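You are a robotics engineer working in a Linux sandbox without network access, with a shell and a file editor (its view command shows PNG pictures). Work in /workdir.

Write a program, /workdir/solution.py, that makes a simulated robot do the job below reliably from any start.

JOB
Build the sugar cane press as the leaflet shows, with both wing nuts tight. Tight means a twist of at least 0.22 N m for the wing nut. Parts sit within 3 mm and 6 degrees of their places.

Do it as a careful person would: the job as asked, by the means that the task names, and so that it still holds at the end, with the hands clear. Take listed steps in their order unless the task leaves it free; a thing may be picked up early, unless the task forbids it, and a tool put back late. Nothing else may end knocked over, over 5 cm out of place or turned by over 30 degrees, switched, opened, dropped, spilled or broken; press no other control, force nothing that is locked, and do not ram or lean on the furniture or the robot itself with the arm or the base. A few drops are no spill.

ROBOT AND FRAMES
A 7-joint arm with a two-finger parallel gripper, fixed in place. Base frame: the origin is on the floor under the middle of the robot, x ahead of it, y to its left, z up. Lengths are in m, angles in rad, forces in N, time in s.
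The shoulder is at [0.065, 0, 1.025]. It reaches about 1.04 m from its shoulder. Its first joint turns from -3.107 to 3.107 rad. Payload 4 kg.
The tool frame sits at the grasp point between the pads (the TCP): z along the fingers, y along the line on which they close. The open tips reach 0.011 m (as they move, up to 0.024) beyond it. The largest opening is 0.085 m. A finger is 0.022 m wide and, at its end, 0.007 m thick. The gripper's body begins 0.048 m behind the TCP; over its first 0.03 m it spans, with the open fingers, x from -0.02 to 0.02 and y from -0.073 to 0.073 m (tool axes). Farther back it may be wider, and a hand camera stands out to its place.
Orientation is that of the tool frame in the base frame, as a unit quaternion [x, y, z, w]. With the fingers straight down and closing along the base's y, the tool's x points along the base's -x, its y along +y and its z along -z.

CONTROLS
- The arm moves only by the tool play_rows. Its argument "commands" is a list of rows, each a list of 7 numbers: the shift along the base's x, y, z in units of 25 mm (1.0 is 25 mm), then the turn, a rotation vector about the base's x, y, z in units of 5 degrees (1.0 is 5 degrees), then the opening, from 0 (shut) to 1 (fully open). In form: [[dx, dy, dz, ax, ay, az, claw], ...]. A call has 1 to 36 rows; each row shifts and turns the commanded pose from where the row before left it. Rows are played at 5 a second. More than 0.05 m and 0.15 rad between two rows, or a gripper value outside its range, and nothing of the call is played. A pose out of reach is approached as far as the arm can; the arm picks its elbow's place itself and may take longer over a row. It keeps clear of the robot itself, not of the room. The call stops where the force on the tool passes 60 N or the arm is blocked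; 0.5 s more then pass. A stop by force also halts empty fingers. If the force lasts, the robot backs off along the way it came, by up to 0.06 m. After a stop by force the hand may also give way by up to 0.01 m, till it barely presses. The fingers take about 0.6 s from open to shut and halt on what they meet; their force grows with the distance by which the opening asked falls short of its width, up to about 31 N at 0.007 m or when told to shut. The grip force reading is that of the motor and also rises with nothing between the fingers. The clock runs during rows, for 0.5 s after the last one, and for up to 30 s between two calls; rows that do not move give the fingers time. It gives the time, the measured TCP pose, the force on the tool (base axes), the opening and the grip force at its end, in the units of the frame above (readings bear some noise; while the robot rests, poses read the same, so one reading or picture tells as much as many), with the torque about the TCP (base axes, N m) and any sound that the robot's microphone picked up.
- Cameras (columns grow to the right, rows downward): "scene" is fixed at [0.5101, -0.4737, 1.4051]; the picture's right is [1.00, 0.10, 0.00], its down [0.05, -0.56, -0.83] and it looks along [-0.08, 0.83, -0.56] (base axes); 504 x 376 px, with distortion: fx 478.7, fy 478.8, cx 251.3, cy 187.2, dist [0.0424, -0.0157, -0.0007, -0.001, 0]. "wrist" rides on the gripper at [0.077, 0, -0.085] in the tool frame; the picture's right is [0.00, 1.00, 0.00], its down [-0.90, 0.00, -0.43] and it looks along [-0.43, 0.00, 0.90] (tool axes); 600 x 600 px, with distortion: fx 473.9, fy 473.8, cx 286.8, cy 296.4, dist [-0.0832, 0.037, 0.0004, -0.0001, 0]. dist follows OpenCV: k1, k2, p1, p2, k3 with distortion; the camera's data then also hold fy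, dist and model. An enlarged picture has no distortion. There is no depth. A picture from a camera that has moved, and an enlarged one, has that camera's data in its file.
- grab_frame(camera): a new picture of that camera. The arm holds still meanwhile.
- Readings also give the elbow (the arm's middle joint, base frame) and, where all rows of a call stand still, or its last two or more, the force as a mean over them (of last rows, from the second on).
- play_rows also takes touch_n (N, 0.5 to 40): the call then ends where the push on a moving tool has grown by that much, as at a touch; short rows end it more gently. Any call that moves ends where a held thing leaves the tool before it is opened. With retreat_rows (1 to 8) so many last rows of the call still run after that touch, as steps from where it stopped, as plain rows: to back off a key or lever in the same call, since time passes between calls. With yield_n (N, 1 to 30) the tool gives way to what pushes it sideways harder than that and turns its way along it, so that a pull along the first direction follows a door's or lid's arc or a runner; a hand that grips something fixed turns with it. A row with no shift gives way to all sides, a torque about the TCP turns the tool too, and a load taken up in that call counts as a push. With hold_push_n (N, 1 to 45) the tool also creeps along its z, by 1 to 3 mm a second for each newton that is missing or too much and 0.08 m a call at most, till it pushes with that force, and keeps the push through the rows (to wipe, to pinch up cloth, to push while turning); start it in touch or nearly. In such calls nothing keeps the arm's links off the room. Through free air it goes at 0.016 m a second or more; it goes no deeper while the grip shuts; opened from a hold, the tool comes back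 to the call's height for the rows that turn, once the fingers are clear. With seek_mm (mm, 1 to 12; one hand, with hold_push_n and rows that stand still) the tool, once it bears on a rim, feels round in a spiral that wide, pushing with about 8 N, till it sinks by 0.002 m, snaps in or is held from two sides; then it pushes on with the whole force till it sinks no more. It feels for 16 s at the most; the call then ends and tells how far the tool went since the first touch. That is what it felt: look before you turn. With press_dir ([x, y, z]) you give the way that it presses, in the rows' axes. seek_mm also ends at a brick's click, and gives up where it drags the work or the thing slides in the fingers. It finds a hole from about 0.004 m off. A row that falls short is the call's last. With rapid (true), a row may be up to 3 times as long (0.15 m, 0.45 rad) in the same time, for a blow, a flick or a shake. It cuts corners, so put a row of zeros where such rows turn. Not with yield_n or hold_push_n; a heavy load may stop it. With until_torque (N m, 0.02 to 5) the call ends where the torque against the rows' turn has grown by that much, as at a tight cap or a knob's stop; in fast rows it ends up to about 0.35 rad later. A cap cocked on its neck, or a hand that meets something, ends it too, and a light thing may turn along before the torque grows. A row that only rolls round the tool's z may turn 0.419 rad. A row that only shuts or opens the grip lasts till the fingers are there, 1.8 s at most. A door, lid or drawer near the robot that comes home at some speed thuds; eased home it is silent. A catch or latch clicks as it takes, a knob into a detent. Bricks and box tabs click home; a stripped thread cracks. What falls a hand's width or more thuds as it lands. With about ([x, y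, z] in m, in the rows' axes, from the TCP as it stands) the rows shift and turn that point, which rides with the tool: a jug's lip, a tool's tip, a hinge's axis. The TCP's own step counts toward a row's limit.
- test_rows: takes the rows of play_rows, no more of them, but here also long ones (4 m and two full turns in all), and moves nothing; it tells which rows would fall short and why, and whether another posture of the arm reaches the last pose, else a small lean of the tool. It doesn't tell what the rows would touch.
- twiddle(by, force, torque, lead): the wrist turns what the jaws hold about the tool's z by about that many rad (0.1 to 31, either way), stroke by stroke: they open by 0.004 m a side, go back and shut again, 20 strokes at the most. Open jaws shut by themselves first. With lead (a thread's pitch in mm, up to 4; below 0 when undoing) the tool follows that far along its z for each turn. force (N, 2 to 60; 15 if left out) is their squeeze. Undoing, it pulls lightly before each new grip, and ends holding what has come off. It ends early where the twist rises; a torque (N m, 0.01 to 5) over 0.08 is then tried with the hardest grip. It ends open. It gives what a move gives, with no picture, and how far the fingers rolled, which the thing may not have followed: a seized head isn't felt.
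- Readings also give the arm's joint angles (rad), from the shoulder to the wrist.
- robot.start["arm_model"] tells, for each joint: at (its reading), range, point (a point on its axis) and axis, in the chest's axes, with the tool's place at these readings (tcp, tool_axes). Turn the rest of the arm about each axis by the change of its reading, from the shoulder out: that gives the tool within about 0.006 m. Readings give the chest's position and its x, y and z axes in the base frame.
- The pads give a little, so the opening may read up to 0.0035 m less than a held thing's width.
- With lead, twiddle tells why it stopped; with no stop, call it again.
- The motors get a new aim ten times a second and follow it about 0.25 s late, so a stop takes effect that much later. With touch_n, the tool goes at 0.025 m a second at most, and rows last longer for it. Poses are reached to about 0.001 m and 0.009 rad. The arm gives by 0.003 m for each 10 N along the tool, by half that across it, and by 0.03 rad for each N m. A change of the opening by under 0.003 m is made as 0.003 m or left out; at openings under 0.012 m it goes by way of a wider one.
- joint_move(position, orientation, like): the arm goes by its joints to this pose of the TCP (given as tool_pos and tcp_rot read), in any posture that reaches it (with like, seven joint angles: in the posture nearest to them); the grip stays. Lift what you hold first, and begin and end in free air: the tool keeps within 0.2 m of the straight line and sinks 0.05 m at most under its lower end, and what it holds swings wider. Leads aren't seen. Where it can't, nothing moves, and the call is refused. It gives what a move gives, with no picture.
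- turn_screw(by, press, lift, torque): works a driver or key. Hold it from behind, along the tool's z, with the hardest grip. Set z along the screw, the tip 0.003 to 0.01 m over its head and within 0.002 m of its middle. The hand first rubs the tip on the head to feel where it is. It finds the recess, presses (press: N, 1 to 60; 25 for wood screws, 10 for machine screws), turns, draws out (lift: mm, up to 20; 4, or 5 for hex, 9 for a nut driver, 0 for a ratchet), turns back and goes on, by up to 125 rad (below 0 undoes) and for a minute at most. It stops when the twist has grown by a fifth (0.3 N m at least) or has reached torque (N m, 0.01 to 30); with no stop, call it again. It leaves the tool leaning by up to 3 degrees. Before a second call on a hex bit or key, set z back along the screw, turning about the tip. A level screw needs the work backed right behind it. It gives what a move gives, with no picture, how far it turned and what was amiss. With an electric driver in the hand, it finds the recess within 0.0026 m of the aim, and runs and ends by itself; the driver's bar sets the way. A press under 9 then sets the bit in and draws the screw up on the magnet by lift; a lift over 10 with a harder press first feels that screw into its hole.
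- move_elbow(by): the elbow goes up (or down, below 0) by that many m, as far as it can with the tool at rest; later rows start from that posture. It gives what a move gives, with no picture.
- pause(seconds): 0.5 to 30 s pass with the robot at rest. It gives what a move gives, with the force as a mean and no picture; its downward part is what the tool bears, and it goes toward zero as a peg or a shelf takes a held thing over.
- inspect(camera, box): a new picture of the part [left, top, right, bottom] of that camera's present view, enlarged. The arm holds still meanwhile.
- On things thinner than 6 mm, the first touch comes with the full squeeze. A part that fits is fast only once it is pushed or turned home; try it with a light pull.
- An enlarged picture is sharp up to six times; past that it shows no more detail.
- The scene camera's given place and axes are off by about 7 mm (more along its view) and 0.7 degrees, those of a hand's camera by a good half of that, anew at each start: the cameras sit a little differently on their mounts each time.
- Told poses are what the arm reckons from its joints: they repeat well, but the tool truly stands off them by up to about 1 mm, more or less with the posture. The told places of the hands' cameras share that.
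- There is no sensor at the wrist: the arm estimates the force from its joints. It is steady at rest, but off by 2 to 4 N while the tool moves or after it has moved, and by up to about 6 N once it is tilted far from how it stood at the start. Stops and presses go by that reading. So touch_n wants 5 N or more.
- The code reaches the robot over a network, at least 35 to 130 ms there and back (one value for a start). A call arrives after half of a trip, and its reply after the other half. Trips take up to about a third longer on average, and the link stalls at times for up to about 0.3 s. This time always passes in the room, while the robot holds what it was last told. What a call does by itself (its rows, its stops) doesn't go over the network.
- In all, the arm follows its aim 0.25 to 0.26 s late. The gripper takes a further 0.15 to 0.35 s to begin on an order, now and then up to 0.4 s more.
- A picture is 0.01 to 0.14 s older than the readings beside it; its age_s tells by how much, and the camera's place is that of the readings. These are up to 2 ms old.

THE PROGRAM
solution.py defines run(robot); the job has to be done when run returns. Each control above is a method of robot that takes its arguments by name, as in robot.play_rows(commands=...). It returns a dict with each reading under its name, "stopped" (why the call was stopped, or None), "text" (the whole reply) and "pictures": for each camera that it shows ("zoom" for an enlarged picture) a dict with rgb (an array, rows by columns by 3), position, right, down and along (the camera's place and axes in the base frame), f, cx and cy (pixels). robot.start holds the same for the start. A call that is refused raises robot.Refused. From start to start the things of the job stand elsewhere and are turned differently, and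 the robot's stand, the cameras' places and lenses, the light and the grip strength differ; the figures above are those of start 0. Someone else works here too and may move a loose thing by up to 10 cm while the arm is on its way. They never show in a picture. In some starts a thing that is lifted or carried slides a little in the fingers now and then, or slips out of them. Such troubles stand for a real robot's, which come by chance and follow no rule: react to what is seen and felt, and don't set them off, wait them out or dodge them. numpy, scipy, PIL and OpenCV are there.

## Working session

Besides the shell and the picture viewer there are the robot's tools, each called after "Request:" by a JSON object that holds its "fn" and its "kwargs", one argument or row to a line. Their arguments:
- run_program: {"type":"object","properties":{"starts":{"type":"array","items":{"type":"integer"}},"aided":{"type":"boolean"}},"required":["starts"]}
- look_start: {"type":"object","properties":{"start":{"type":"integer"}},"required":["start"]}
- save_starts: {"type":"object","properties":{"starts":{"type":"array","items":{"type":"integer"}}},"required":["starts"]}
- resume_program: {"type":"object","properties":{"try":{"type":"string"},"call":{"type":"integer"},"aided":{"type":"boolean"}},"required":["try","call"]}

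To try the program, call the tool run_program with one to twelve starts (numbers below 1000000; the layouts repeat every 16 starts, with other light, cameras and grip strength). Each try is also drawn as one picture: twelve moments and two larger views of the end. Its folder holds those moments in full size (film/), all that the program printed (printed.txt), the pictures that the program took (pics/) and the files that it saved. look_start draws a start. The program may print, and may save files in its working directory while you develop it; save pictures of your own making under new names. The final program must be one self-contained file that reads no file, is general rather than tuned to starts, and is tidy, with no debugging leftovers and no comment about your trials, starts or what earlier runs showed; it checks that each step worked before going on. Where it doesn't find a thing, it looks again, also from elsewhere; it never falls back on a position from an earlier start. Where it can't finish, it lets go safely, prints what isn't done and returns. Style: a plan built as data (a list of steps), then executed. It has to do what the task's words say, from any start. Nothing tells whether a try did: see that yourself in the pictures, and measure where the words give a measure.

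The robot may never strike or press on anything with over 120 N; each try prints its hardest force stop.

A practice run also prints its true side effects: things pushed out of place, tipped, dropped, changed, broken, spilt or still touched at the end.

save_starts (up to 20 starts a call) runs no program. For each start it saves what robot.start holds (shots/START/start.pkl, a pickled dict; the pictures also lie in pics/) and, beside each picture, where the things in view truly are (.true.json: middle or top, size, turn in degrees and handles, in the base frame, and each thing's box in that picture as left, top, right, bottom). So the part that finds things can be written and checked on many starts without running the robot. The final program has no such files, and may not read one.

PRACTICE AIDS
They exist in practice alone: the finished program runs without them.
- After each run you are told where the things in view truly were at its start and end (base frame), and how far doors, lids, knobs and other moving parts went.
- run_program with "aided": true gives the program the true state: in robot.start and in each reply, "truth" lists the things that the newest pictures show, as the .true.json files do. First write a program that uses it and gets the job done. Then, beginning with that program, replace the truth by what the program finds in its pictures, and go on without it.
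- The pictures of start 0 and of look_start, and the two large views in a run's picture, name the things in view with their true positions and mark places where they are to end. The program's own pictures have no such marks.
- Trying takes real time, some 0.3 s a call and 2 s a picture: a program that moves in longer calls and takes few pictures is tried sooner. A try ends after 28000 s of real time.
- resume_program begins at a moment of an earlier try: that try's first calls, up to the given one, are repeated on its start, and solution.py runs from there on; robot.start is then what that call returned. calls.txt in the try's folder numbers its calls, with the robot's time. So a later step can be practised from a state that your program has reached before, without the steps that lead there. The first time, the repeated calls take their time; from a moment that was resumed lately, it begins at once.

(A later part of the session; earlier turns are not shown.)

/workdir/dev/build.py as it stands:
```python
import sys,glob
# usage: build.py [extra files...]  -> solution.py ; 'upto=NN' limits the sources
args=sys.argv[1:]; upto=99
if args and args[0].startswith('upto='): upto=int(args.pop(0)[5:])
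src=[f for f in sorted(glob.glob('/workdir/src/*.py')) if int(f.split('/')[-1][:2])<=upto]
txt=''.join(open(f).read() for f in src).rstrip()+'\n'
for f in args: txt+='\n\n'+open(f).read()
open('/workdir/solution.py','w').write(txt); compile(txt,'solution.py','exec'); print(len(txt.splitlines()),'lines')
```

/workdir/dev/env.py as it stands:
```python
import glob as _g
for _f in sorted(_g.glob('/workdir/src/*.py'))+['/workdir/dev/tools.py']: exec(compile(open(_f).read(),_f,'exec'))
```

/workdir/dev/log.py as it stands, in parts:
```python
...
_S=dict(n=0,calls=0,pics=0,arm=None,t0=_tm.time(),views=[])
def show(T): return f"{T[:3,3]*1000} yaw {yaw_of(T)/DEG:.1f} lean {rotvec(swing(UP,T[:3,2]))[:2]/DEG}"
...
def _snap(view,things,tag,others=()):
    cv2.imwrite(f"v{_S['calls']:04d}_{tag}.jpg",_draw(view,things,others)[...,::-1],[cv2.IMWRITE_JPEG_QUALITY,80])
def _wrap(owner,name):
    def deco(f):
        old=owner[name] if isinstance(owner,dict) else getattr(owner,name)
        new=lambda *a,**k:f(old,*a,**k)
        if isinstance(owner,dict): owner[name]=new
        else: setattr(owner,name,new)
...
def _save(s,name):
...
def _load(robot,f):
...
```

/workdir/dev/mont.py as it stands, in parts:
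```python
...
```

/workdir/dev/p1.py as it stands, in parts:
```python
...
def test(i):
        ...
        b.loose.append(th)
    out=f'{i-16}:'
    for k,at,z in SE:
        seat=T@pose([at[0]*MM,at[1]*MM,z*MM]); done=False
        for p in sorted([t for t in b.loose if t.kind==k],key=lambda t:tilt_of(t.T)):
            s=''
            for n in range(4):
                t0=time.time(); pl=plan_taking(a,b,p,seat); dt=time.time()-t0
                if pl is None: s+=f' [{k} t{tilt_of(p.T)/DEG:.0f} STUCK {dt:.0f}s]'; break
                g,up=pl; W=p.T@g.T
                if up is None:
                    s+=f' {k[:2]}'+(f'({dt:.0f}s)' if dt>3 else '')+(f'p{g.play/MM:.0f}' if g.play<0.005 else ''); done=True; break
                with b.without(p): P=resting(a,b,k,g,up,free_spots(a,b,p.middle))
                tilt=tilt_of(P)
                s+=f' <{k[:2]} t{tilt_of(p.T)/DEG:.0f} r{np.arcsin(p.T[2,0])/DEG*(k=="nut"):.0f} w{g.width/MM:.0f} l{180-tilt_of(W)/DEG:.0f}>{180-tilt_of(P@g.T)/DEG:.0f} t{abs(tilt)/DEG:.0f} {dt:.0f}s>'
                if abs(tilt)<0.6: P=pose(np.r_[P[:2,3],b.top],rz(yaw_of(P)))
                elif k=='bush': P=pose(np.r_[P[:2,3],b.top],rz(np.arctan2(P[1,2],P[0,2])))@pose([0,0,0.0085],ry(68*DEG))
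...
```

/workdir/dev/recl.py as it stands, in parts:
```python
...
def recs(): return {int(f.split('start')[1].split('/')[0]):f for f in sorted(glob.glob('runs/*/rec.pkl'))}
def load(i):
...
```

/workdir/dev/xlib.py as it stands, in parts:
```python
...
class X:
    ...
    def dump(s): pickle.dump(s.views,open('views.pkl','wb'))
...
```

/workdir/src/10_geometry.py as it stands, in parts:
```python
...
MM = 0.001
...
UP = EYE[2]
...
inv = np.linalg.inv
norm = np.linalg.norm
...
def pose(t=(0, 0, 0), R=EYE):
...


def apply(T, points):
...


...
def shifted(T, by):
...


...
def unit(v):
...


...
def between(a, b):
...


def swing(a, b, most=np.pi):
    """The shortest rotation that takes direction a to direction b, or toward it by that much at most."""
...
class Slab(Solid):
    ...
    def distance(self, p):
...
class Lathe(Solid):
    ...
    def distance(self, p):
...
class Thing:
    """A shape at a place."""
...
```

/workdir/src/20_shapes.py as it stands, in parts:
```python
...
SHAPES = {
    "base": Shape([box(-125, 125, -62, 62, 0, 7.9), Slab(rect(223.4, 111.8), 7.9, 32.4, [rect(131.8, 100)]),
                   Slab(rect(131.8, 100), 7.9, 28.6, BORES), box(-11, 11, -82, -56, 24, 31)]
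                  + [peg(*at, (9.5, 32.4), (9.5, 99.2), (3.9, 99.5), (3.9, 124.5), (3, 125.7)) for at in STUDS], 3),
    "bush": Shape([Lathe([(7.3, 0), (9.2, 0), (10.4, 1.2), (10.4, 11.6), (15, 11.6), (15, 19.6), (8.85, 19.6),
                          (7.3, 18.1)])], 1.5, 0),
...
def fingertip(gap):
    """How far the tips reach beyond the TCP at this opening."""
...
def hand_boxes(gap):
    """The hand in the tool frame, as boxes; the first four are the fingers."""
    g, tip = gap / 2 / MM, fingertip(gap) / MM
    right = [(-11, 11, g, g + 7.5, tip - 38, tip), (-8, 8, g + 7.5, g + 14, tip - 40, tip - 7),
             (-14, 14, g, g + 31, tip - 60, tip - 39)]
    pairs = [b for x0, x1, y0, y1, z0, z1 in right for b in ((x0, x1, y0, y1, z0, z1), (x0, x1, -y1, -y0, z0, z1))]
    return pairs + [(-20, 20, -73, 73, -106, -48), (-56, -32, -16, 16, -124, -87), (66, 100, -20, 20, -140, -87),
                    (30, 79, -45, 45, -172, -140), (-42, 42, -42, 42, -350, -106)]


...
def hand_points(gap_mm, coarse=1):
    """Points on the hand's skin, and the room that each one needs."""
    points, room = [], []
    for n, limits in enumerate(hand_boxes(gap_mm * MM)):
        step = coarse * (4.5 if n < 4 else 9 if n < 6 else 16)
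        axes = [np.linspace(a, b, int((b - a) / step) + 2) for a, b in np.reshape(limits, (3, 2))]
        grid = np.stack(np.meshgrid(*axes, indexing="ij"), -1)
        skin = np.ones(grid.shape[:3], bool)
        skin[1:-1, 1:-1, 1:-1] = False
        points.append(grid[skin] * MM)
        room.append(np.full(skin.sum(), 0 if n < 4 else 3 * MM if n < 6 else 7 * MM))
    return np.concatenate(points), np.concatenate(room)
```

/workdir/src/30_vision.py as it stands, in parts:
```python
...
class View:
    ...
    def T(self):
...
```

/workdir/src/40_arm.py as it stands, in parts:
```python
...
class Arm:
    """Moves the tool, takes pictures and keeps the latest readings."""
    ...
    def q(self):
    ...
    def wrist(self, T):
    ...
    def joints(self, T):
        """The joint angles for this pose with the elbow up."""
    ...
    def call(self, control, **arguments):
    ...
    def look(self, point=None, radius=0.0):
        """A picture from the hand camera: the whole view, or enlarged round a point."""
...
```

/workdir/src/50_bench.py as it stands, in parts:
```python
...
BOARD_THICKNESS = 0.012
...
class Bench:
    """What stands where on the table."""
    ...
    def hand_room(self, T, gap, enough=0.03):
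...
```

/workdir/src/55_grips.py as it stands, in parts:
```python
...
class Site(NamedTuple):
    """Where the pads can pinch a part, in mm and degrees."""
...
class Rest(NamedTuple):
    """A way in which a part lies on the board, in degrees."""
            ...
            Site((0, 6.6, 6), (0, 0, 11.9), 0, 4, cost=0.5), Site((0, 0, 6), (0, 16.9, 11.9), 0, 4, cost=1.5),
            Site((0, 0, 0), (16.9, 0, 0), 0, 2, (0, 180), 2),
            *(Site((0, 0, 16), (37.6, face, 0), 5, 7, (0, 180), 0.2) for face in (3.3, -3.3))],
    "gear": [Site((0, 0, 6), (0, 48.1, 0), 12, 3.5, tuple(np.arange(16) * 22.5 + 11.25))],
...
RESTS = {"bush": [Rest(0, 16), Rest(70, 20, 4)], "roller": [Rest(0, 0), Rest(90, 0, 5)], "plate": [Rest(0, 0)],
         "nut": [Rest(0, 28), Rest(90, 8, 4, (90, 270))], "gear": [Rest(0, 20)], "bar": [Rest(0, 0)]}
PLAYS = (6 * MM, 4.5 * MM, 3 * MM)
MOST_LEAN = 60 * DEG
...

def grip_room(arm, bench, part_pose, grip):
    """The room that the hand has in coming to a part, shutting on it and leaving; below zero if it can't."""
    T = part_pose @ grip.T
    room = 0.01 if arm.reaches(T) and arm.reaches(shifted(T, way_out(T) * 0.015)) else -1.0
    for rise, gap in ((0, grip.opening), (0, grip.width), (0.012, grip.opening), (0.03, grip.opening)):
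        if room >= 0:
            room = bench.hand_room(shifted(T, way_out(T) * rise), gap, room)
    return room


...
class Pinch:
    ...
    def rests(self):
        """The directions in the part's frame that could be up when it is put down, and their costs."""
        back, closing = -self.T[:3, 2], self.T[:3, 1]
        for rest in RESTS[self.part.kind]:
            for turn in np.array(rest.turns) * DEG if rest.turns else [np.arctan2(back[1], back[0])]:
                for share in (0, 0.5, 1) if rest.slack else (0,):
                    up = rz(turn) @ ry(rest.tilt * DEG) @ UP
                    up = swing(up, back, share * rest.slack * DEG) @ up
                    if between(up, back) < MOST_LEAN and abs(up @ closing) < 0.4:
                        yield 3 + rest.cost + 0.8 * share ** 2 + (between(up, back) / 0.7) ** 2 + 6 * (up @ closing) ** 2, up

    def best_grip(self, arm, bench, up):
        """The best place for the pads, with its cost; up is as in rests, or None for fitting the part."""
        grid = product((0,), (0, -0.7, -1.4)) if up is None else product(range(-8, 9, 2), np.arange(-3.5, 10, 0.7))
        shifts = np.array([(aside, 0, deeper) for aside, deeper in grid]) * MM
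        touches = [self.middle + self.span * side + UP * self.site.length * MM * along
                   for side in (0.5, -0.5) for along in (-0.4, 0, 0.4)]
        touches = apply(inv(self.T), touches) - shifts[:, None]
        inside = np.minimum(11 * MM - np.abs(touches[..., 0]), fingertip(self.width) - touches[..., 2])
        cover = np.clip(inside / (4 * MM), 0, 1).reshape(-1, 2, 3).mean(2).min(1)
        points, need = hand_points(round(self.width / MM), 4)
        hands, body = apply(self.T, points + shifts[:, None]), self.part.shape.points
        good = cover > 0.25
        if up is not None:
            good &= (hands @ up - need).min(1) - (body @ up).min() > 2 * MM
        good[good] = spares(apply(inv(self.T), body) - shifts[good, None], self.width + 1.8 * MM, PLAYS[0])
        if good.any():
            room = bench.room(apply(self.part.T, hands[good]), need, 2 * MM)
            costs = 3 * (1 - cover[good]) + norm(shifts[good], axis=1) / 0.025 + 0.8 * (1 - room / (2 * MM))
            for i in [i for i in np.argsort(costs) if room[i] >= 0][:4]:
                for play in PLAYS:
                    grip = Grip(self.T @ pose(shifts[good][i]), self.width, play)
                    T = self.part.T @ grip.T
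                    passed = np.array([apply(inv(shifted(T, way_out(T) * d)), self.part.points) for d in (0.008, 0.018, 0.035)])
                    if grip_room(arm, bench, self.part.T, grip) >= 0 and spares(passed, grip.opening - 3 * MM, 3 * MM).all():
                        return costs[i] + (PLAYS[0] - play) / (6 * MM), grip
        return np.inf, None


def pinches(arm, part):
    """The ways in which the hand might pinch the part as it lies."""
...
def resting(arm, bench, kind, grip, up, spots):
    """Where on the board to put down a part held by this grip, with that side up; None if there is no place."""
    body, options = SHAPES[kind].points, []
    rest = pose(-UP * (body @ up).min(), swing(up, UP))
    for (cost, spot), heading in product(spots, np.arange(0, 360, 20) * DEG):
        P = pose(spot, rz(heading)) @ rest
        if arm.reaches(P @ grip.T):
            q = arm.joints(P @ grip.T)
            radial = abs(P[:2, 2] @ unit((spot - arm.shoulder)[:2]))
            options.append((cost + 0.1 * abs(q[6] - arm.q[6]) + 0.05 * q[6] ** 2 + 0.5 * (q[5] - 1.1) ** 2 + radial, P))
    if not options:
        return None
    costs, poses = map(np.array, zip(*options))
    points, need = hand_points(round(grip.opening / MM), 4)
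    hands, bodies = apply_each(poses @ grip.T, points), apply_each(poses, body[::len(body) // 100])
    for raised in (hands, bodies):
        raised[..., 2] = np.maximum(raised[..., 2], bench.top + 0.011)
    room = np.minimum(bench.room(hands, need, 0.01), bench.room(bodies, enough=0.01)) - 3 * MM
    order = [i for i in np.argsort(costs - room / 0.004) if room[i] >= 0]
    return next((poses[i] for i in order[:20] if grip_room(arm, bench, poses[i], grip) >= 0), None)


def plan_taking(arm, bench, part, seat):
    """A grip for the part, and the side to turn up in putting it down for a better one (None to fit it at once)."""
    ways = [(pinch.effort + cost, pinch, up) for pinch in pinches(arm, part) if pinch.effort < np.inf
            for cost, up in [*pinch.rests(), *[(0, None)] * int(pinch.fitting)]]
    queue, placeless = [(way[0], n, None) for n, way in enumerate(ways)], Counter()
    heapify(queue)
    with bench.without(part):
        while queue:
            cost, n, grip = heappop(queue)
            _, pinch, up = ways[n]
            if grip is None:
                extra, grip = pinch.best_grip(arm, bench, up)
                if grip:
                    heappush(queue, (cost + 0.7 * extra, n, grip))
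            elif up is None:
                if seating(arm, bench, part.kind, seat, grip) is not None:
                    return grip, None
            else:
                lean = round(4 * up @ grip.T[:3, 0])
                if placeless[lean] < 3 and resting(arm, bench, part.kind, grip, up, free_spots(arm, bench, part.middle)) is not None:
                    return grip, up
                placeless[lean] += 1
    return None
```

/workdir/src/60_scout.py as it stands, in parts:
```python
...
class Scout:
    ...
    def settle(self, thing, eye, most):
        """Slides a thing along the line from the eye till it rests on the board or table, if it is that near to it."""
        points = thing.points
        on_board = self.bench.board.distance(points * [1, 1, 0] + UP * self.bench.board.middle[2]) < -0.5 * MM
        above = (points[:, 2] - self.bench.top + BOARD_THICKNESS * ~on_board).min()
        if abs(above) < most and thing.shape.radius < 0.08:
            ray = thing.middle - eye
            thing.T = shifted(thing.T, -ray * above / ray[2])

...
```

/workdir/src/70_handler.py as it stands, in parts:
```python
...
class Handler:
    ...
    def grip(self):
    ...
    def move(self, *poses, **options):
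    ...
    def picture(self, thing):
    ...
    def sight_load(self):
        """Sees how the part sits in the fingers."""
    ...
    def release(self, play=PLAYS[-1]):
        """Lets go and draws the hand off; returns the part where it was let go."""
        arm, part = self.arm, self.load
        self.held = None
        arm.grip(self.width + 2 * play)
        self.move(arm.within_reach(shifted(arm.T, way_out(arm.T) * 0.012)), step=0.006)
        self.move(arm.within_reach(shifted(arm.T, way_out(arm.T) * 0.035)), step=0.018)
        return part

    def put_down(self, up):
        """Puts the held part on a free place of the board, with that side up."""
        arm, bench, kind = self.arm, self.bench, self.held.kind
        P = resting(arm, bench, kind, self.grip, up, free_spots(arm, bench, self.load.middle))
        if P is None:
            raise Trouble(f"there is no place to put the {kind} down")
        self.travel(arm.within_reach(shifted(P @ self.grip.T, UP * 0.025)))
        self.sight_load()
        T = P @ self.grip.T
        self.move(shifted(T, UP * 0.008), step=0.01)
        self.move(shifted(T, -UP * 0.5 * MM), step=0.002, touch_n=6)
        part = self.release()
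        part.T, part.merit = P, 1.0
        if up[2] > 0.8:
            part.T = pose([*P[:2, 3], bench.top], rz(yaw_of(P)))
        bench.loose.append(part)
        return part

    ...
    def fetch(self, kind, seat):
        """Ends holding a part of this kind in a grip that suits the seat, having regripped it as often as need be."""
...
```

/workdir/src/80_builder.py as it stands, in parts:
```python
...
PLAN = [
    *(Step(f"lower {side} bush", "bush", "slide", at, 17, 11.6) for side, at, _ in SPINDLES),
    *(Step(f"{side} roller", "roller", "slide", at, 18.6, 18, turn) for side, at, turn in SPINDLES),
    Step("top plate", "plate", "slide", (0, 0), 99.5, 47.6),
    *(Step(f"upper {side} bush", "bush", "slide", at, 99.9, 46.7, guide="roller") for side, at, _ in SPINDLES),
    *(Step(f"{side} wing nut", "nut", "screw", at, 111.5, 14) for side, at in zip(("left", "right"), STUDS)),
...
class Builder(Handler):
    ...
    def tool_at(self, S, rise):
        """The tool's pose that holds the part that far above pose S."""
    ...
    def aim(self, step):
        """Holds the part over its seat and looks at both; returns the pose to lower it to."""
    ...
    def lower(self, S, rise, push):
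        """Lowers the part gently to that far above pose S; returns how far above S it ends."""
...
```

```bash
cd /workdir && python3 - <<'E'
import re
def sub(f,a,b,n=1):
    s=open(f).read(); assert s.count(a)>=1,(f,a); open(f,'w').write(s.replace(a,b) if n==0 else s.replace(a,b,n))
sub('src/20_shapes.py','''    return pairs + [(-20, 20, -73, 73, -106, -48),''','''    return pairs + [(-20, 20, -73, 73, -106, tip - 59),''')
sub('src/20_shapes.py','''        skin = np.ones(grid.shape[:3], bool)
''','''        if n == 6:
            grid[..., 1] *= np.interp(limits[5] - grid[..., 2], [0, 30], [31 + gap_mm / 2, 66 + gap_mm / 12]) / 73
        skin = np.ones(grid.shape[:3], bool)
''')
sub('src/20_shapes.py','''"""The hand in the tool frame, as boxes; the first four are the fingers."""''','''"""The hand in the tool frame, as boxes: four for the fingers, two for their links, then the knuckles and the rest."""''')
sub('src/55_grips.py''','''            Site((0, 0, 0), (16.9, 0, 0), 0, 2, (0, 180), 2),
            *(Site((0, 0, 16), (37.6, face, 0), 5, 7, (0, 180), 0.2) for face in (3.3, -3.3))],''','''            Site((0, 0, 0), (16.9, 0, 0), 0, 2, (0, 180), 2)],''')
sub('src/55_grips.py','''"nut": [Rest(0, 28), Rest(90, 8, 4, (90, 270))]''','''"nut": [Rest(0, 36), Rest(90, 8, 10, (90, 270))]''')
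sub('src/55_grips.py','''if between(up, back) < MOST_LEAN and abs(up @ closing) < 0.4:''','''if between(up, back) < MOST_LEAN:''')
sub('src/55_grips.py','''        good = cover > 0.25
        if up is not None:
            good &= (hands @ up - need).min(1) - (body @ up).min() > 2 * MM
''','''        good, drop = cover > 0.4, np.zeros(len(shifts))
        if up is not None:
            drop = np.maximum((body @ up).min() - (hands @ up - need).min(1) + 1.5 * MM, 0)
            good &= drop < 2 * MM
''')
sub('src/55_grips.py','''costs = 3 * (1 - cover[good]) + norm(shifts[good], axis=1) / 0.025 + 0.8 * (1 - room / (2 * MM))''','''costs = (3 * (1 - cover) + norm(shifts, axis=1) / 0.025 + drop / (2 * MM))[good] + 0.8 * (1 - room / (2 * MM))''')
sub('src/55_grips.py','''    body, options = SHAPES[kind].points, []
    rest = pose(-UP * (body @ up).min(), swing(up, UP))
''','''    body, options = SHAPES[kind].points, []
    points, need = hand_points(round(grip.opening / MM), 4)
    lowest = min((body @ up).min(), (apply(grip.T, points) @ up - need).min() - 1 * MM)
    rest = pose(-UP * lowest, swing(up, UP))
''')
sub('src/55_grips.py','''    points, need = hand_points(round(grip.opening / MM), 4)
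    hands, bodies''','''    hands, bodies''')
sub('src/55_grips.py','''    body, options = SHAPES[kind].points, []
''','''    body, options, grip = SHAPES[kind].points, [], grip._replace(play=PLAYS[-1])
''')
sub('src/55_grips.py','''                lean = round(4 * up @ grip.T[:3, 0])''','''                lean = tuple(np.round(4 * up @ grip.T[:3, :2]))''')
E
export OMP_NUM_THREADS=1 OPENBLAS_NUM_THREADS=1; time python3 dev/p1.py
```

```text
0: bu bu <bu t0 r0 w30 l8>8 t0 2s> bu ro ro ro pl bu bu <bu t68 r0 w30 l23>37 t8 2s> bu <nu t80 r27 w12 l2>46 t36 3s> <nu t36 r16 w37 l8>13 t18 2s> nu <nu t93 r0 w38 l18>39 t36 2s> nu ge ge ge ba
1: bu bu bu <ro t0 r0 w10 l9>9 t0 1s> ro ro <ro t91 r0 w14 l1>0 t90 3s> <ro t90 r0 w41 l45>45 t0 1s> ro pl bu <bu t0 r0 w30 l15>15 t0 1s> bu <bu t70 r0 w30 l32>30 t8 2s> bu [nut t1 STUCK 6s] <nu t89 r-20 w12 l1>54 t36 3s> nu [nut t1 STUCK 6s] NO-nut ge ge ge ba
2: bu bu bu ro ro NO-roller pl bu bu bu <nu t89 r2 w38 l14>39 t36 2s> <nu t36 r0 w38 l6>12 t18 1s> nu <nu t91 r-3 w38 l24>31 t36 2s> nu ge ge <ge t28 r-0 w48 l10>12 t10 1s> ge ba
3: bu bu bu ro ro ro pl bu bu bu <nu t87 r-4 w38 l20>31 t36 2s> nu <nu t90 r1 w38 l15>39 t36 2s> nu ge ge ge ba
4: bu bu <bu t0 r0 w30 l15>15 t0 1s> bu ro ro ro pl <bu t0 r0 w30 l15>15 t0 1s> bu <bu t73 r-0 w30 l31>37 t8 2s> bu <bu t178 r-0 w21 l46>45 t90 2s> <bu t68 r-0 w30 l30>30 t8 2s> bu <nu t87 r-1 w38 l12>39 t36 2s> <nu t36 r-0 w38 l14>5 t18 2s> nu <nu t88 r-3 w38 l14>39 t36 2s> nu ge ge ge ba
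5: bu bu <bu t0 r-0 w30 l15>15 t0 1s> bu ro ro <ro t93 r0 w41 l3>0 t90 1s> <ro t90 r0 w41 l45>45 t0 1s> ro pl <bu t0 r0 w30 l22>22 t0 1s> bu <bu t68 r0 w30 l16>52 t8 2s> bu <bu t178 r0 w21 l53>38 t90 1s> <bu t68 r-0 w30 l30>30 t8 2s> bu <nu t84 r24 w12 l0>48 t36 3s> nu <nu t92 r18 w12 l2>54 t36 3s> nu ge ge <ge t24 r-0 w48 l7>20 t10 1s> ge ba
6: bu bu bu ro ro ro pl bu bu bu <nu t89 r1 w38 l15>39 t36 2s> nu <nu t90 r-0 w12 l0>54 t36 4s> <nu t36 r-0 w38 l6>12 t18 2s> nu ge ge ge ba
7: bu bu bu ro <ro t0 r0 w10 l15>15 t0 1s> ro <ro t91 r-0 w41 l1>0 t90 1s> <ro t90 r-0 w41 l45>45 t0 1s> ro pl bu bu <bu t68 r0 w30 l30>30 t8 2s> bu <nu t82 r27 w12 l7>46 t36 3s> nu <nu t90 r-15 w36 l7>47 t36 3s> nu ge ge ge ba
8: bu bu bu ro ro NO-roller pl bu bu <bu t176 r-0 w30 l49>38 t90 2s> <bu t68 r-0 w30 l30>30 t8 2s> bu <nu t83 r1 w12 l15>47 t36 3s> nu <nu t88 r1 w38 l13>39 t36 2s> nu ge ge ge ba
9: bu bu <bu t0 r0 w30 l15>15 t0 1s> bu ro <ro t46 r-0 w41 l9>38 t0 1s> ro <ro t88 r-0 w41 l2>0 t90 1s> <ro t90 r-0 w41 l45>45 t0 1s> ro pl bu bu <bu t68 r-0 w30 l14>60 t8 2s> bu <nu t89 r-19 w12 l15>54 t36 4s> nu <nu t90 r-20 w12 l0>54 t36 3s> nu ge ge ge ba
10: bu bu <bu t0 r-0 w30 l8>8 t0 2s> bu ro <ro t0 r0 w10 l22>22 t0 1s> ro ro pl bu bu <bu t68 r0 w30 l21>13 t70 2s> <bu t68 r-0 w30 l30>30 t8 2s> bu <nu t88 r-2 w38 l13>39 t36 2s> nu <nu t137 r-1 w21 l8>33 t98 2s> <nu t98 r1 w38 l23>39 t36 2s> nu ge ge <ge t29 r0 w48 l9>20 t10 1s> ge ba
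11: bu bu bu <ro t89 r0 w41 l1>0 t90 1s> <ro t90 r0 w41 l45>45 t0 1s> ro <ro t90 r0 w41 l33>60 t0 1s> ro NO-roller pl bu bu bu <nu t88 r25 w12 l2>54 t36 3s> nu <nu t90 r-23 w12 l0>54 t36 3s> nu ge ge ge ba
12: bu bu <bu t0 r0 w30 l8>8 t0 1s> bu ro ro NO-roller pl bu bu bu <nu t90 r6 w37 l0>54 t36 2s> nu <nu t93 r0 w12 l15>54 t36 3s> nu ge ge ge ba
13: bu bu bu ro ro ro pl bu bu <bu t71 r-0 w30 l14>53 t16 1s> bu <nu t80 r-28 w12 l2>46 t36 4s> <nu t36 r-16 w37 l13>5 t18 2s> nu <nu t95 r-23 w12 l5>54 t36 3s> nu ge ge ge ba
14: bu bu bu ro ro ro pl bu bu <bu t179 r0 w21 l52>37 t90 2s> <bu t68 r-0 w30 l30>30 t8 1s> bu <nu t87 r-2 w38 l12>39 t36 2s> nu <nu t89 r1 w38 l14>39 t36 2s> nu ge ge ge ba
15: bu bu bu ro ro <ro t90 r0 w41 l45>45 t0 1s> ro pl bu bu <bu t65 r0 w30 l18>45 t8 2s> bu [nut t1 STUCK 5s] <nu t89 r-9 w37 l6>47 t36 2s> nu [nut t1 STUCK 5s] NO-nut ge ge ge ba
real	2m55.033s
user	5m25.620s
sys	0m0.665s
```

```bash
cd /workdir && cat dev/p3.py dev/recl.py; cat > dev/p4.py <<'E'
src=open('dev/p1.py').read().replace("if pl is None: s+=","if pl is None: pickle.dump(([(t.kind,t.T) for t in b.fixed],[(t.kind,t.T) for t in b.built],[(t.kind,t.T) for t in b.loose if t is not p],(p.kind,p.T),seat,a.q),open(f'dev/stuck{i}.pkl','wb')); s+=")
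exec(src)
E
export OMP_NUM_THREADS=1 OPENBLAS_NUM_THREADS=1; python3 dev/p4.py 17 31
```

```text
exec(open('dev/recl.py').read())
ims=[]
for i,at in ((16,(438,13,-2)),(17,(310,-181,1)),(23,(30,-178,0)),(26,(-23,-182,-3)),(29,(115,178,-2)),(29,(285,-181,-3))):
    r=load(i); cam=Camera(); cam.error,cam.cast,B,L,T=pickle.load(open(f'dev/prep{i}.pkl','rb')); c=apply(B,np.array(at)*MM); W=views(r,cam)
    if i==16: print({t['name'] for t in r['truth'].values()})
    ns=[n for n in range(6) if W[n].shows(W[n].project(c),20) and not W[n].hand.hides(c[None],W[n].eye)[0]][:3]
    V=[crop(r,n,cam,c,0.04,400) for n in ns]
    th=search(V,'nut',V[0].project(c),0.740,[]); print(i-16,len(V),f'{th.score:.2f} t{tilt_of(th.T)/DEG:.0f} roll{np.arcsin(th.T[2,0])/DEG:.0f} low{(th.points[:,2].min()-B[2,3])*1000:.1f}',(inv(B)@th.T)[:3,[0,2]].T.round(2).tolist(),(apply(inv(B),th.middle)*1000).round())
    row=[cv2.resize(v.rgb[60:340,60:340],(330,330)) for v in V]+[np.zeros((330,330,3),np.uint8)]*3
    ims+=row[:2]+[cv2.resize(draw(V[0],[th])[60:340,60:340],(330,330))]
sheet(ims,cols=6)
exec(open('dev/env.py').read())
KINDS={'red press base':'base','brass bush':'bush','fluted roller':'roller','iron gear':'gear','red top plate':'plate','turning bar':'bar','wing nut':'nut'}
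def recs(): return {int(f.split('start')[1].split('/')[0]):f for f in sorted(glob.glob('runs/*/rec.pkl'))}
def load(i):
    r=pickle.load(open(recs()[i],'rb'))
    for p in r['pics']: p['rgb']=cv2.imdecode(p['rgb'],1)
    return r
def truth(r):
    out=[]
    for t in r['truth'].values():
        if t['name'] in KINDS: out.append(dict(t,kind=KINDS[t['name']],c=np.array(t['centre'])))
    return out
def views(r,cam,what='whole'): return [View(p,cam,Thing('hand',p['tool'],hand_shape(round(p['gap']/MM)))) for p in r['pics'] if p['tag'][1]==what]
def crop(r,n,cam,point,radius,size=600):
    "emulates an enlarged picture from station n"
    ps=[p for p in r['pics'] if p['tag'][0]==n]; W=View(ps[0],cam,Thing('hand',ps[0]['tool'],hand_shape(round(ps[0]['gap']/MM))))
    if point is None: return W
    half=np.clip(radius/W.pixel_size(point),50,300); mid=np.clip(W.project(point),half,600-half); s=size/2/half
    f=W.f*s; c=(W.centre-mid+half)*s; out=np.zeros((size,size,3),np.uint8)
    tiles=sorted(ps[1:],key=lambda p:-norm(View(p,cam).project(point)-300))
    for p in [ps[0]]+tiles:
        v=View(p,cam); H=np.array([[f,0,c[0]],[0,f,c[1]],[0,0,1]])@W.told[:3,:3].T@v.told[:3,:3]@inv([[v.f,0,v.centre[0]],[0,v.f,v.centre[1]],[0,0,1]])
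        m=cv2.warpPerspective(np.pad(np.ones((592,592),np.uint8),4),H,(size,size),flags=cv2.INTER_NEAREST)>0
        if p is ps[0]: m[:]=True
        out[m]=cv2.warpPerspective(v.rgb,H,(size,size),flags=cv2.INTER_CUBIC)[m]
    return View(dict(ps[0],rgb=out,f=f,cx=c[0],cy=c[1]),cam,W.hand)
1: bu bu bu <ro t0 r0 w10 l9>9 t0 1s> ro ro <ro t91 r0 w14 l1>0 t90 3s> <ro t90 r0 w41 l45>45 t0 1s> ro pl bu <bu t0 r0 w30 l15>15 t0 1s> bu <bu t70 r0 w30 l32>30 t8 2s> bu [nut t1 STUCK 6s] <nu t89 r-20 w12 l1>54 t36 3s> nu [nut t1 STUCK 6s] NO-nut ge ge ge ba
15: bu bu bu ro ro <ro t90 r0 w41 l45>45 t0 1s> ro pl bu bu <bu t65 r0 w30 l18>45 t8 2s> bu [nut t1 STUCK 5s] <nu t89 r-9 w37 l6>47 t36 2s> nu [nut t1 STUCK 5s] NO-nut ge ge ge ba
```

```bash
cd /workdir && cat > dev/p5.py <<'E'
exec(open('dev/recl.py').read())
class R: Refused=Exception
def stuck(f,i=17):
    r=pickle.load(open(recs()[i],'rb')); rb=R(); rb.start=r['start']; a=Arm(rb)
    fx,bu,lo,(k,P),seat,q=pickle.load(open(f,'rb'))
    b=Bench(Thing(*fx[0])); b.fixed=[Thing(*t) for t in fx]; b.built=[Thing(*t) for t in bu]; b.loose=[Thing(*t) for t in lo]
    return a,b,Thing(k,P),seat
if __name__=='__main__':
  for i in (17,31):
    a,b,p,seat=stuck(f'dev/stuck{i}.pkl',i)
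    print(i,show(inv(b.board.T)@p.T),'dist',norm((p.middle-a.shoulder)[:2]),[(t.kind,round(t.distance(p.points).min()*1000)) for t in b.things if t.distance(p.points).min()<0.06])
    for pi in pinches(a,p):
        if pi.fitting:
            T=p.T@pi.T; print(' fitting',pi.effort,a.joints(T),norm(a.wrist(T)),pi.best_grip(a,b,None)[0],[round(b.hand_room(shifted(T,UP*d*MM),g)*1000,1) for d in (0,2,4,6,8) for g in (0.0375,0.0435)])
E
export OMP_NUM_THREADS=1 OPENBLAS_NUM_THREADS=1; python3 dev/p5.py
```

```text
17 [ 309.55 -181.47  -11.8 ] yaw 147.0 lean [-1.26 -0.42] dist 0.45017306617607283 [('board', 1)]
 fitting inf [0.2189 0.7213 0.     1.8218 0.0311 0.6134 3.1059] 0.45844352786761433 inf [np.float64(-4.5), np.float64(-4.0), np.float64(-2.5), np.float64(-2.0), np.float64(-0.5), np.float64(-0.0), np.float64(1.5), np.float64(2.0), np.float64(3.5), np.float64(4.0)]
 fitting 0.19558850314698203 [ 0.2189  0.7213  0.      1.8218  0.0311  0.6134 -0.0357] 0.45844352786761433 inf [np.float64(-4.5), np.float64(-4.0), np.float64(-2.5), np.float64(-2.0), np.float64(-0.5), np.float64(-0.0), np.float64(1.5), np.float64(2.0), np.float64(3.5), np.float64(4.0)]
31 [444.98  45.69 -16.49] yaw 122.0 lean [-0.82 -0.95] dist 0.6310967585007003 [('board', 4)]
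 fitting 0.2632912503073901 [0.1411 1.0378 0.     1.0755 0.0255 1.0302 2.7542] 0.633707987382255 inf [np.float64(-4.9), np.float64(-4.6), np.float64(-5.9), np.float64(-6.5), np.float64(-5.2), np.float64(-4.7), np.float64(-3.2), np.float64(-2.7), np.float64(-1.2), np.float64(-0.7)]
 fitting 0.25022724313582506 [ 0.1411  1.0378  0.      1.0755  0.0255  1.0302 -0.3874] 0.633707987382255 inf [np.float64(-4.9), np.float64(-4.6), np.float64(-5.9), np.float64(-6.5), np.float64(-5.2), np.float64(-4.7), np.float64(-3.2), np.float64(-2.7), np.float64(-1.2), np.float64(-0.7)]
```

```bash
cd /workdir && cat > dev/ed.py <<'E'
def sub(f,a,b,n=1):
    f='/workdir/'+f; s=open(f).read(); assert s.count(a)>=1,(f,a); open(f,'w').write(s.replace(a,b) if n==0 else s.replace(a,b,n))
E
python3 - <<'E'
exec(open('/workdir/dev/ed.py').read())
sub('src/55_grips.py','''        grid = product((0,), (0, -0.7, -1.4)) if up is None else product(range(-8, 9, 2), np.arange(-3.5, 10, 0.7))
''','''        grid = product((0,), np.arange(-5.6, 0.1, 0.7)) if up is None else product(range(-8, 9, 2), np.arange(-5.6, 10, 0.7))
''')
sub('src/60_scout.py','''        if abs(above) < most and thing''','''        if -BOARD_THICKNESS - 2 * MM < above < most and thing''')
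E
cat > dev/t2.py <<'E'
def st(a,tag):
    s=a.state; print(f"  [{s['time_s']:.1f} c{_S['calls']}] {tag}: z {s['tool_pos'][2]*1000:.2f} F {np.array(s['ft_force'])} M {np.round(s['ft_torque'],2).tolist()} gap {s['finger_gap']*1000:.1f} gf {s['grip_force']} q7 {a.q[6]:.2f} stop={(s['stopped'] or '')[:100]}")
def run(robot):
  try:
    b=_load(robot,'/workdir/runs/024_start3/ck436.pkl'); a=b.arm; step=PLAN[11]
    b.fetch('nut',b.seat(step)); S=b.aim(step); _save(b,'aimed'); st(a,'aimed'); _pk.dump(S,open('S.pkl','wb'))
    b.move(b.tool_at(S,0.022)); print(b.lower(S,0.009,5)*1000); st(a,'on stud'); b.sight_load(); _save(b,'onstud'); st(a,'saved')
    a.call('twiddle',by=9,force=15,torque=0.3,lead=1.25); st(a,'twiddle'); print(a.state['text'][:700])
    n=b.load; v=b.picture(n); _snap(v,[],'after')
  except Exception: print(_tb.format_exc()[-600:])
E
python3 dev/build.py dev/log.py dev/t2.py
```

```text
1796 lines
```

Request:
{"fn": "resume_program", "kwargs": {
  "try": "024_start3",
  "call": 436
}}

```text
start 3: the program ran to its end; ended at 521 s after 51 calls; force stops 0; side effects: tebu nut0 is still touched; picture: runs/027_start3/film.png
truly, at the start (base frame, m): red press base middle [0.4, 0.357, 0.817], turned -45.0 degrees; brass bush middle [-0.002, 0.525, 0.762], turned -54.0 degrees; brass bush middle [0.077, 0.588, 0.762], turned -28.0 degrees; fluted roller middle [0.171, 0.569, 0.816], turned -12.0 degrees; iron gear middle [0.664, 0.025, 0.758], turned -129.0 degrees; brass bush middle [0.104, 0.644, 0.762], turned 134.0 degrees; brass bush middle [0.103, 0.534, 0.762], turned 117.0 degrees; fluted roller middle [0.422, 0.515, 0.816], turned 125.0 degrees; iron gear middle [0.416, 0.072, 0.758], turned 167.0 degrees; brass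 bush middle [0.25, 0.559, 0.762], turned -49.0 degrees; brass bush middle [0.201, 0.655, 0.762], turned -148.0 degrees; fluted roller middle [0.327, 0.556, 0.816], turned -155.0 degrees; iron gear middle [0.538, 0.054, 0.758], turned 68.0 degrees; red top plate middle [0.647, 0.223, 0.766], turned -45.0 degrees; turning bar middle [0.293, 0.251, 0.787], turned -45.0 degrees; wing nut middle [0.567, 0.374, 0.76], turned 37.0 degrees
truly, at the end (base frame, m): red press base middle [0.4, 0.357, 0.817], turned -45.0 degrees; brass bush middle [0.417, 0.331, 0.866], turned -56.0 degrees; fluted roller middle [0.417, 0.332, 0.84], turned -34.0 degrees; iron gear middle [0.664, 0.025, 0.758], turned -129.0 degrees; iron gear middle [0.416, 0.072, 0.758], turned 167.0 degrees; fluted roller middle [0.374, 0.374, 0.84], turned -122.0 degrees; iron gear middle [0.538, 0.054, 0.758], turned 68.0 degrees; red top plate middle [0.407, 0.364, 0.862], turned -45.0 degrees; turning bar middle [0.293, 0.251, 0.787], turned -45.0 degrees; wing nut middle [0.643, 0.078, 0.794], turned 10.0 degrees; wing nut middle [0.492, -0.039, 0.749], turned 62.0 degrees; green work board middle [0.375, 0.332, 0.756], turned -45.0 degrees; bar rest middle [0.296, 0.254, 0.762], turned -45.0 degrees
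[474s c452]   study nut score 0.57 moved 3.5 tilt 90 [ 94.7 165.3   8.4] yaw 100.8 lean [12.5 89.1]
[474s c452]   plan w11.9 play 6.0 lean 0 up 36 3.5s
[480s c454]    pick nut 0.61 shift [ 0.3 -0.1  0. ] turn [-0.2 -0.1  0. ]
[483s c456]    guarded8 free left [-0.1 -0.4 -0. ] F [-0.7  0.   1.8]
[487s c460]    load 0.64 gap 12.1 shift [ 0.6  0.6 -0.1] turn [ 0.8  0.5 -0.2]
[490s c462]    load 0.62 gap 12.1 shift [0.2 0.4 0.3] turn [0.8 0.4 0. ]
[493s c464]    guarded6 free left [ 0.1 -0.2  0.8] F [0.  2.5 4.2]
[496s c467]   put [350.  19.  -0.] yaw 85.0 lean [0. 0.]
[499s c473]   scan -nut[350, 19, 11]t0m1.00 +nut[370, 11, 8]t123m0.49
[504s c477]   study nut score 0.55 moved 21.3 tilt 123 [361.9  16.   13.6] yaw 56.8 lean [ 67.7 102.5]
[504s c477]   plan w37.5 play 6.0 lean 3 up 90 3.1s
[511s c479]    pick nut 0.68 shift [ 0.2 -0.2  0. ] turn [-0.6 -0.6 -0.6]
[514s c481]    guarded8 free left [ 0.4  0.8 -0.6] F [-0.3 -0.7  1.4]
[515s c482]    guarded6 free left [-0.2 -0.2  0.9] F [-0.1  0.3  3.6]
[520s c487]    load 0.58 gap 38.1 shift [-0.1 -0.1 -0.2] turn [0.1 1.3 1.3]
92, in run
    b.fetch('nut',b.seat(step)); S=b.aim(step); _save(b,'aimed'); st(a,'aimed'); _pk.dump(S,open('S.pkl','wb'))
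    ~~~~~~~^^^^^^^^^^^^^^^^^^^^
  File "solution.py", line 1522, in fetch
    part = self.put_down(up)
  File "solution.py", line 1706, in <lambda>
    new=lambda *a,**k:f(old,*a,**k)
                      ~^^^^^^^^^^^^
  File "solution.py", line 1764, in _
    p=old(s,up); _say('  put',_rel(s,p.T)); return p
  File "solution.py", line 1482, in put_down
    raise Trouble(f"there is no place to put the {kind} down")
<run_path>.Trouble: there is no place to put the nut down
```

View /workdir/runs/027_start3/film.png

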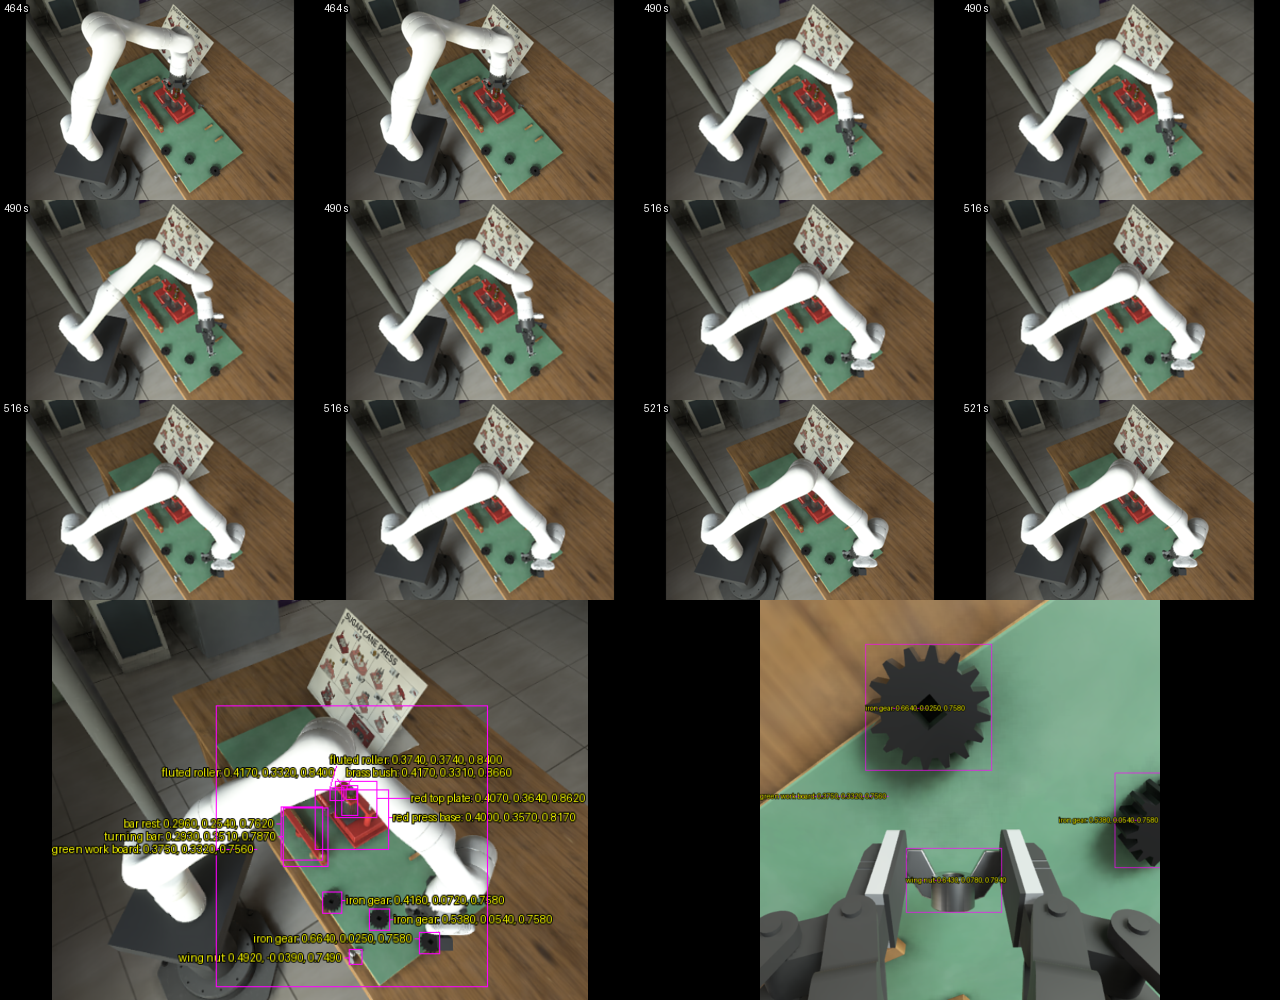

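```bash
cd /workdir && ls runs/027_start3 runs/027_start3/pics; cd runs/027_start3 && python3 ../../dev/mont.py /workdir/pics/m.png 3 400 v04*_load.jpg v*_study.jpg v*_scan.jpg
```

```text
runs/027_start3:
calls.txt
film
film.png
pics
printed.txt
solution.py
v0452_study.jpg
v0454_pick.jpg
v0460_load.jpg
v0462_load.jpg
v0473_scan.jpg
v0477_study.jpg
v0479_pick.jpg
v0487_load.jpg

runs/027_start3/pics:
481_zoom.json
481_zoom.png
483_zoom.json
483_zoom.png
484_zoom.json
484_zoom.png
485_zoom.json
485_zoom.png
486_zoom.json
486_zoom.png
487_zoom.json
487_zoom.png
488_zoom.json
488_zoom.png
489_zoom.json
489_zoom.png
490_zoom.json
490_zoom.png
491_zoom.json
491_zoom.png
492_zoom.json
492_zoom.png
493_zoom.json
493_zoom.png
495_zoom.json
495_zoom.png
497_zoom.json
497_zoom.png
499_zoom.json
499_zoom.png
505_zoom.json
505_zoom.png
508_zoom.json
508_zoom.png
515_zoom.json
515_zoom.png
516_zoom.json
516_zoom.png
517_zoom.json
517_zoom.png
518_zoom.json
518_zoom.png
519_zoom.json
519_zoom.png
521_zoom.json
521_zoom.png
523_zoom.json
523_zoom.png
525_zoom.json
525_zoom.png
534_zoom.json
534_zoom.png
```

```bash
cd /workdir && python3 - <<'E'
exec(open('/workdir/dev/ed.py').read())
sub('src/55_grips.py','''def grip_room(''','''def way_from_under(T):
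    """The level shift that draws the lower finger out from under a part; none unless the hand lies on its side."""
    return -unit(T[:3, 2] * [1, 1, 0]) * 0.018 * (abs(T[2, 1]) > 0.45)


def grip_room(''')
sub('src/55_grips.py','''    points, need = hand_points(round(grip.opening / MM), 4)
    lowest = min((body @ up).min(), (apply(grip.T, points) @ up - need).min() - 1 * MM)
    rest = pose(-UP * lowest, swing(up, UP))
''','''    (points, need), R = hand_points(round(grip.opening / MM), 4), swing(up, UP)
    hand = pose(R=R) @ grip.T
    growth = fingertip(grip.width) - fingertip(grip.opening)
    rest = pose(-UP * min((body @ up).min(), (apply(hand, points)[:, 2] - need).min() - growth - 1 * MM), R)
    points, need = np.r_[points, points + way_from_under(hand) @ hand[:3, :3]], np.r_[need, need]
''')
sub('src/70_handler.py','''        arm.grip(self.width + 2 * play)
''','''        arm.grip(self.width + 2 * play)
        if way_from_under(arm.T).any():
            self.move(shifted(arm.T, way_from_under(arm.T)), step=0.002)
''')
sub('src/70_handler.py','''        self.move(shifted(T, -UP * 0.5 * MM), step=0.002, touch_n=6)
''','''        self.move(T, step=0.002, touch_n=6)
''')
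sub('src/70_handler.py','''if up[2] > 0.8:''','''if up[2] > 0.7:''')
E
cat >> dev/t2.py <<'E'
@_wrap(Handler,'release')
def _(old,s,*a):
    m=s.load.middle; _snap(s.arm.look(m,0.04),[],'rel0'); mv=s.move
    def move(*p,**k): _snap(s.arm.look(m,0.04),[],'rel'); return mv(*p,**k)
    s.move=move
    try: return old(s,*a)
    finally: del s.move
E
python3 dev/build.py dev/log.py dev/t2.py
```

```text
1812 lines
```

Request:
{"fn": "resume_program", "kwargs": {
  "try": "024_start3",
  "call": 436
}}

```text
start 3: the program ran to its end; ended at 646 s after 156 calls; force stops 0; side effects: none; picture: runs/028_start3/film.png
truly, at the start (base frame, m): red press base middle [0.4, 0.357, 0.817], turned -45.0 degrees; brass bush middle [-0.002, 0.525, 0.762], turned -54.0 degrees; brass bush middle [0.077, 0.588, 0.762], turned -28.0 degrees; fluted roller middle [0.171, 0.569, 0.816], turned -12.0 degrees; iron gear middle [0.664, 0.025, 0.758], turned -129.0 degrees; brass bush middle [0.104, 0.644, 0.762], turned 134.0 degrees; brass bush middle [0.103, 0.534, 0.762], turned 117.0 degrees; fluted roller middle [0.422, 0.515, 0.816], turned 125.0 degrees; iron gear middle [0.416, 0.072, 0.758], turned 167.0 degrees; brass bush middle [0.25, 0.559, 0.762], turned -49.0 degrees; brass bush middle [0.201, 0.655, 0.762], turned -148.0 degrees; fluted roller middle [0.327, 0.556, 0.816], turned -155.0 degrees; iron gear middle [0.538, 0.054, 0.758], turned 68.0 degrees; red top plate middle [0.647, 0.223, 0.766], turned -45.0 degrees; turning bar middle [0.293, 0.251, 0.787], turned -45.0 degrees; wing nut middle [0.567, 0.374, 0.76], turned 37.0 degrees
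truly, at the end (base frame, m): red press base middle [0.4, 0.357, 0.817], turned -45.0 degrees; brass bush middle [0.417, 0.331, 0.866], turned -56.0 degrees; brass bush middle [0.418, 0.375, 0.866], turned -53.0 degrees; fluted roller middle [0.417, 0.331, 0.84], turned -34.0 degrees; iron gear middle [0.664, 0.025, 0.758], turned -129.0 degrees; brass bush middle [0.375, 0.375, 0.866], turned 93.0 degrees; fluted roller middle [0.418, 0.374, 0.84], turned 136.0 degrees; iron gear middle [0.416, 0.072, 0.758], turned 167.0 degrees; brass bush middle [0.418, 0.375, 0.784], turned -111.0 degrees; brass bush middle [0.417, 0.332, 0.784], turned -150.0 degrees; fluted roller middle [0.374, 0.374, 0.84], turned -122.0 degrees; iron gear middle [0.538, 0.054, 0.758], turned 68.0 degrees; red top plate middle [0.407, 0.364, 0.862], turned -45.0 degrees; turning bar middle [0.293, 0.251, 0.787], turned -45.0 degrees; wing nut middle [0.563, 0.195, 0.763], turned -133.0 degrees; green work board middle [0.375, 0.332, 0.756], turned -45.0 degrees
uarded6 free left [ 0.7  0.6 -0.3] F [-2.3 -1.8  1.9]
[542s c502]   put [230.   19.    9.2] yaw -115.0 lean [-38.  -81.6]
[544s c505]   scan -nut[19, -96, 18]t126m0.27
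[548s c509]   study nut score 0.50 moved 2.5 tilt 89 [228.2  17.3   8.4] yaw -134.9 lean [-38.1 -80.8]
[548s c509]   plan w11.9 play 6.0 lean 1 up 36 4.5s
[556s c511]    pick nut 0.61 shift [-0.1  0.7 -0. ] turn [-0.7  0.6 -0.2]
[559s c513]    guarded8 free left [-0.1  0.3 -0.6] F [-1.1 -0.7  0.7]
[562s c517]    load 0.53 gap 12.1 shift [0.2 0.4 0.1] turn [-0.9 -0.7 -0.3]
[566s c519]    load 0.63 gap 12.1 shift [-0.3 -0.9 -0.4] turn [-1.5  0.8 -0.2]
[568s c521]    guarded6 free left [ 0.1 -0.2  0.3] F [-4.4 -1.2  0.4]
[575s c529]   put [230.  37.  -0.] yaw -135.0 lean [0. 0.]
[578s c540]   scan -nut[230, 37, 11]t0m1.00 +nut[214, 47, 8]t123m0.31
[586s c544]    call joint_move stop:  F [-0.9 -1.3  1.3] gap 84.8 q3 0.00 
[586s c545]   study nut score 0.60 moved 19.8 tilt 123 [222.1  44.6  13.6] yaw -108.4 lean [ -38.9 -116.8]
[586s c545]   plan w37.5 play 6.0 lean 3 up 90 3.6s
[595s c547]    pick nut 0.62 shift [ 0.1 -0.4  0. ] turn [-0.1  0.   0. ]
[598s c549]    guarded8 free left [0.1 0.6 0.5] F [ 0.  -1.   2.8]
[600s c551]    guarded6 free left [0.2 0.5 1.1] F [-0.2 -1.2  3.1]
[605s c556]    load 0.52 gap 38.1 shift [ 0.5  0.  -0.8] turn [ 2.3 -4.5  2.9]
[608s c558]    load 0.48 gap 38.1 shift [-0.3 -0.  -0.2] turn [ 0.1 -0.1 -0.1]
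[611s c560]    guarded6 free left [-0.2  0.1  0.6] F [-1.7 -1.3  1.5]
[614s c566]   put [230.   37.   10.2] yaw -115.0 lean [-38.  -81.6]
[620s c572]   study nut score 0.58 moved 3.2 tilt 89 [230.1  40.    8.4] yaw -94.1 lean [-35.9 -81.5]
[620s c572]   plan w11.9 play 6.0 lean 1 up 36 3.9s
[627s c574]    pick nut 0.66 shift [-0.  0. -0.] turn [-0.8 -1.2  0.4]
[630s c576]    guarded8 free left [-0.1  0.2  0.3] F [-1.9 -1.   1.7]
[633s c580]    load 0.54 gap 12.1 shift [-1.4 -0.   2.6] turn [1.6 1.6 1.1]
[636s c582]    load 0.65 gap 12.1 shift [ 2.1 -0.1 -3.5] turn [-4.4  2.3 -2.8]
[639s c584]    guarded6 free left [-0.   0.1 -0.9] F [-3.1 -2.2  0.3]
[646s c592]   put [230.  37.  -0.] yaw -95.0 lean [0. 0.]
Traceback (most recent call last):
  File "solution.py", line 1801, in run
    b.fetch('nut',b.seat(step)); S=b.aim(step); _save(b,'aimed'); st(a,'aimed'); _pk.dump(S,open('S.pkl','wb'))
    ~~~~~~~^^^^^^^^^^^^^^^^^^^^
  File "solution.py", line 1532, in fetch
    raise Trouble(f"the {kind} won't stand upright")
<run_path>.Trouble: the nut won't stand upright
```

```bash
cd /workdir/runs/028_start3 && ls v*rel* && python3 ../../dev/mont.py /workdir/pics/m.png 5 300 $(ls v*rel* | head -5) $(ls v*rel* | tail -5)
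```

```text
v0465_rel0.jpg
v0467_rel.jpg
v0469_rel.jpg
v0471_rel.jpg
v0497_rel0.jpg
v0499_rel.jpg
v0501_rel.jpg
v0522_rel0.jpg
v0524_rel.jpg
v0526_rel.jpg
v0528_rel.jpg
v0561_rel0.jpg
v0563_rel.jpg
v0565_rel.jpg
v0585_rel0.jpg
v0587_rel.jpg
v0589_rel.jpg
v0591_rel.jpg
```

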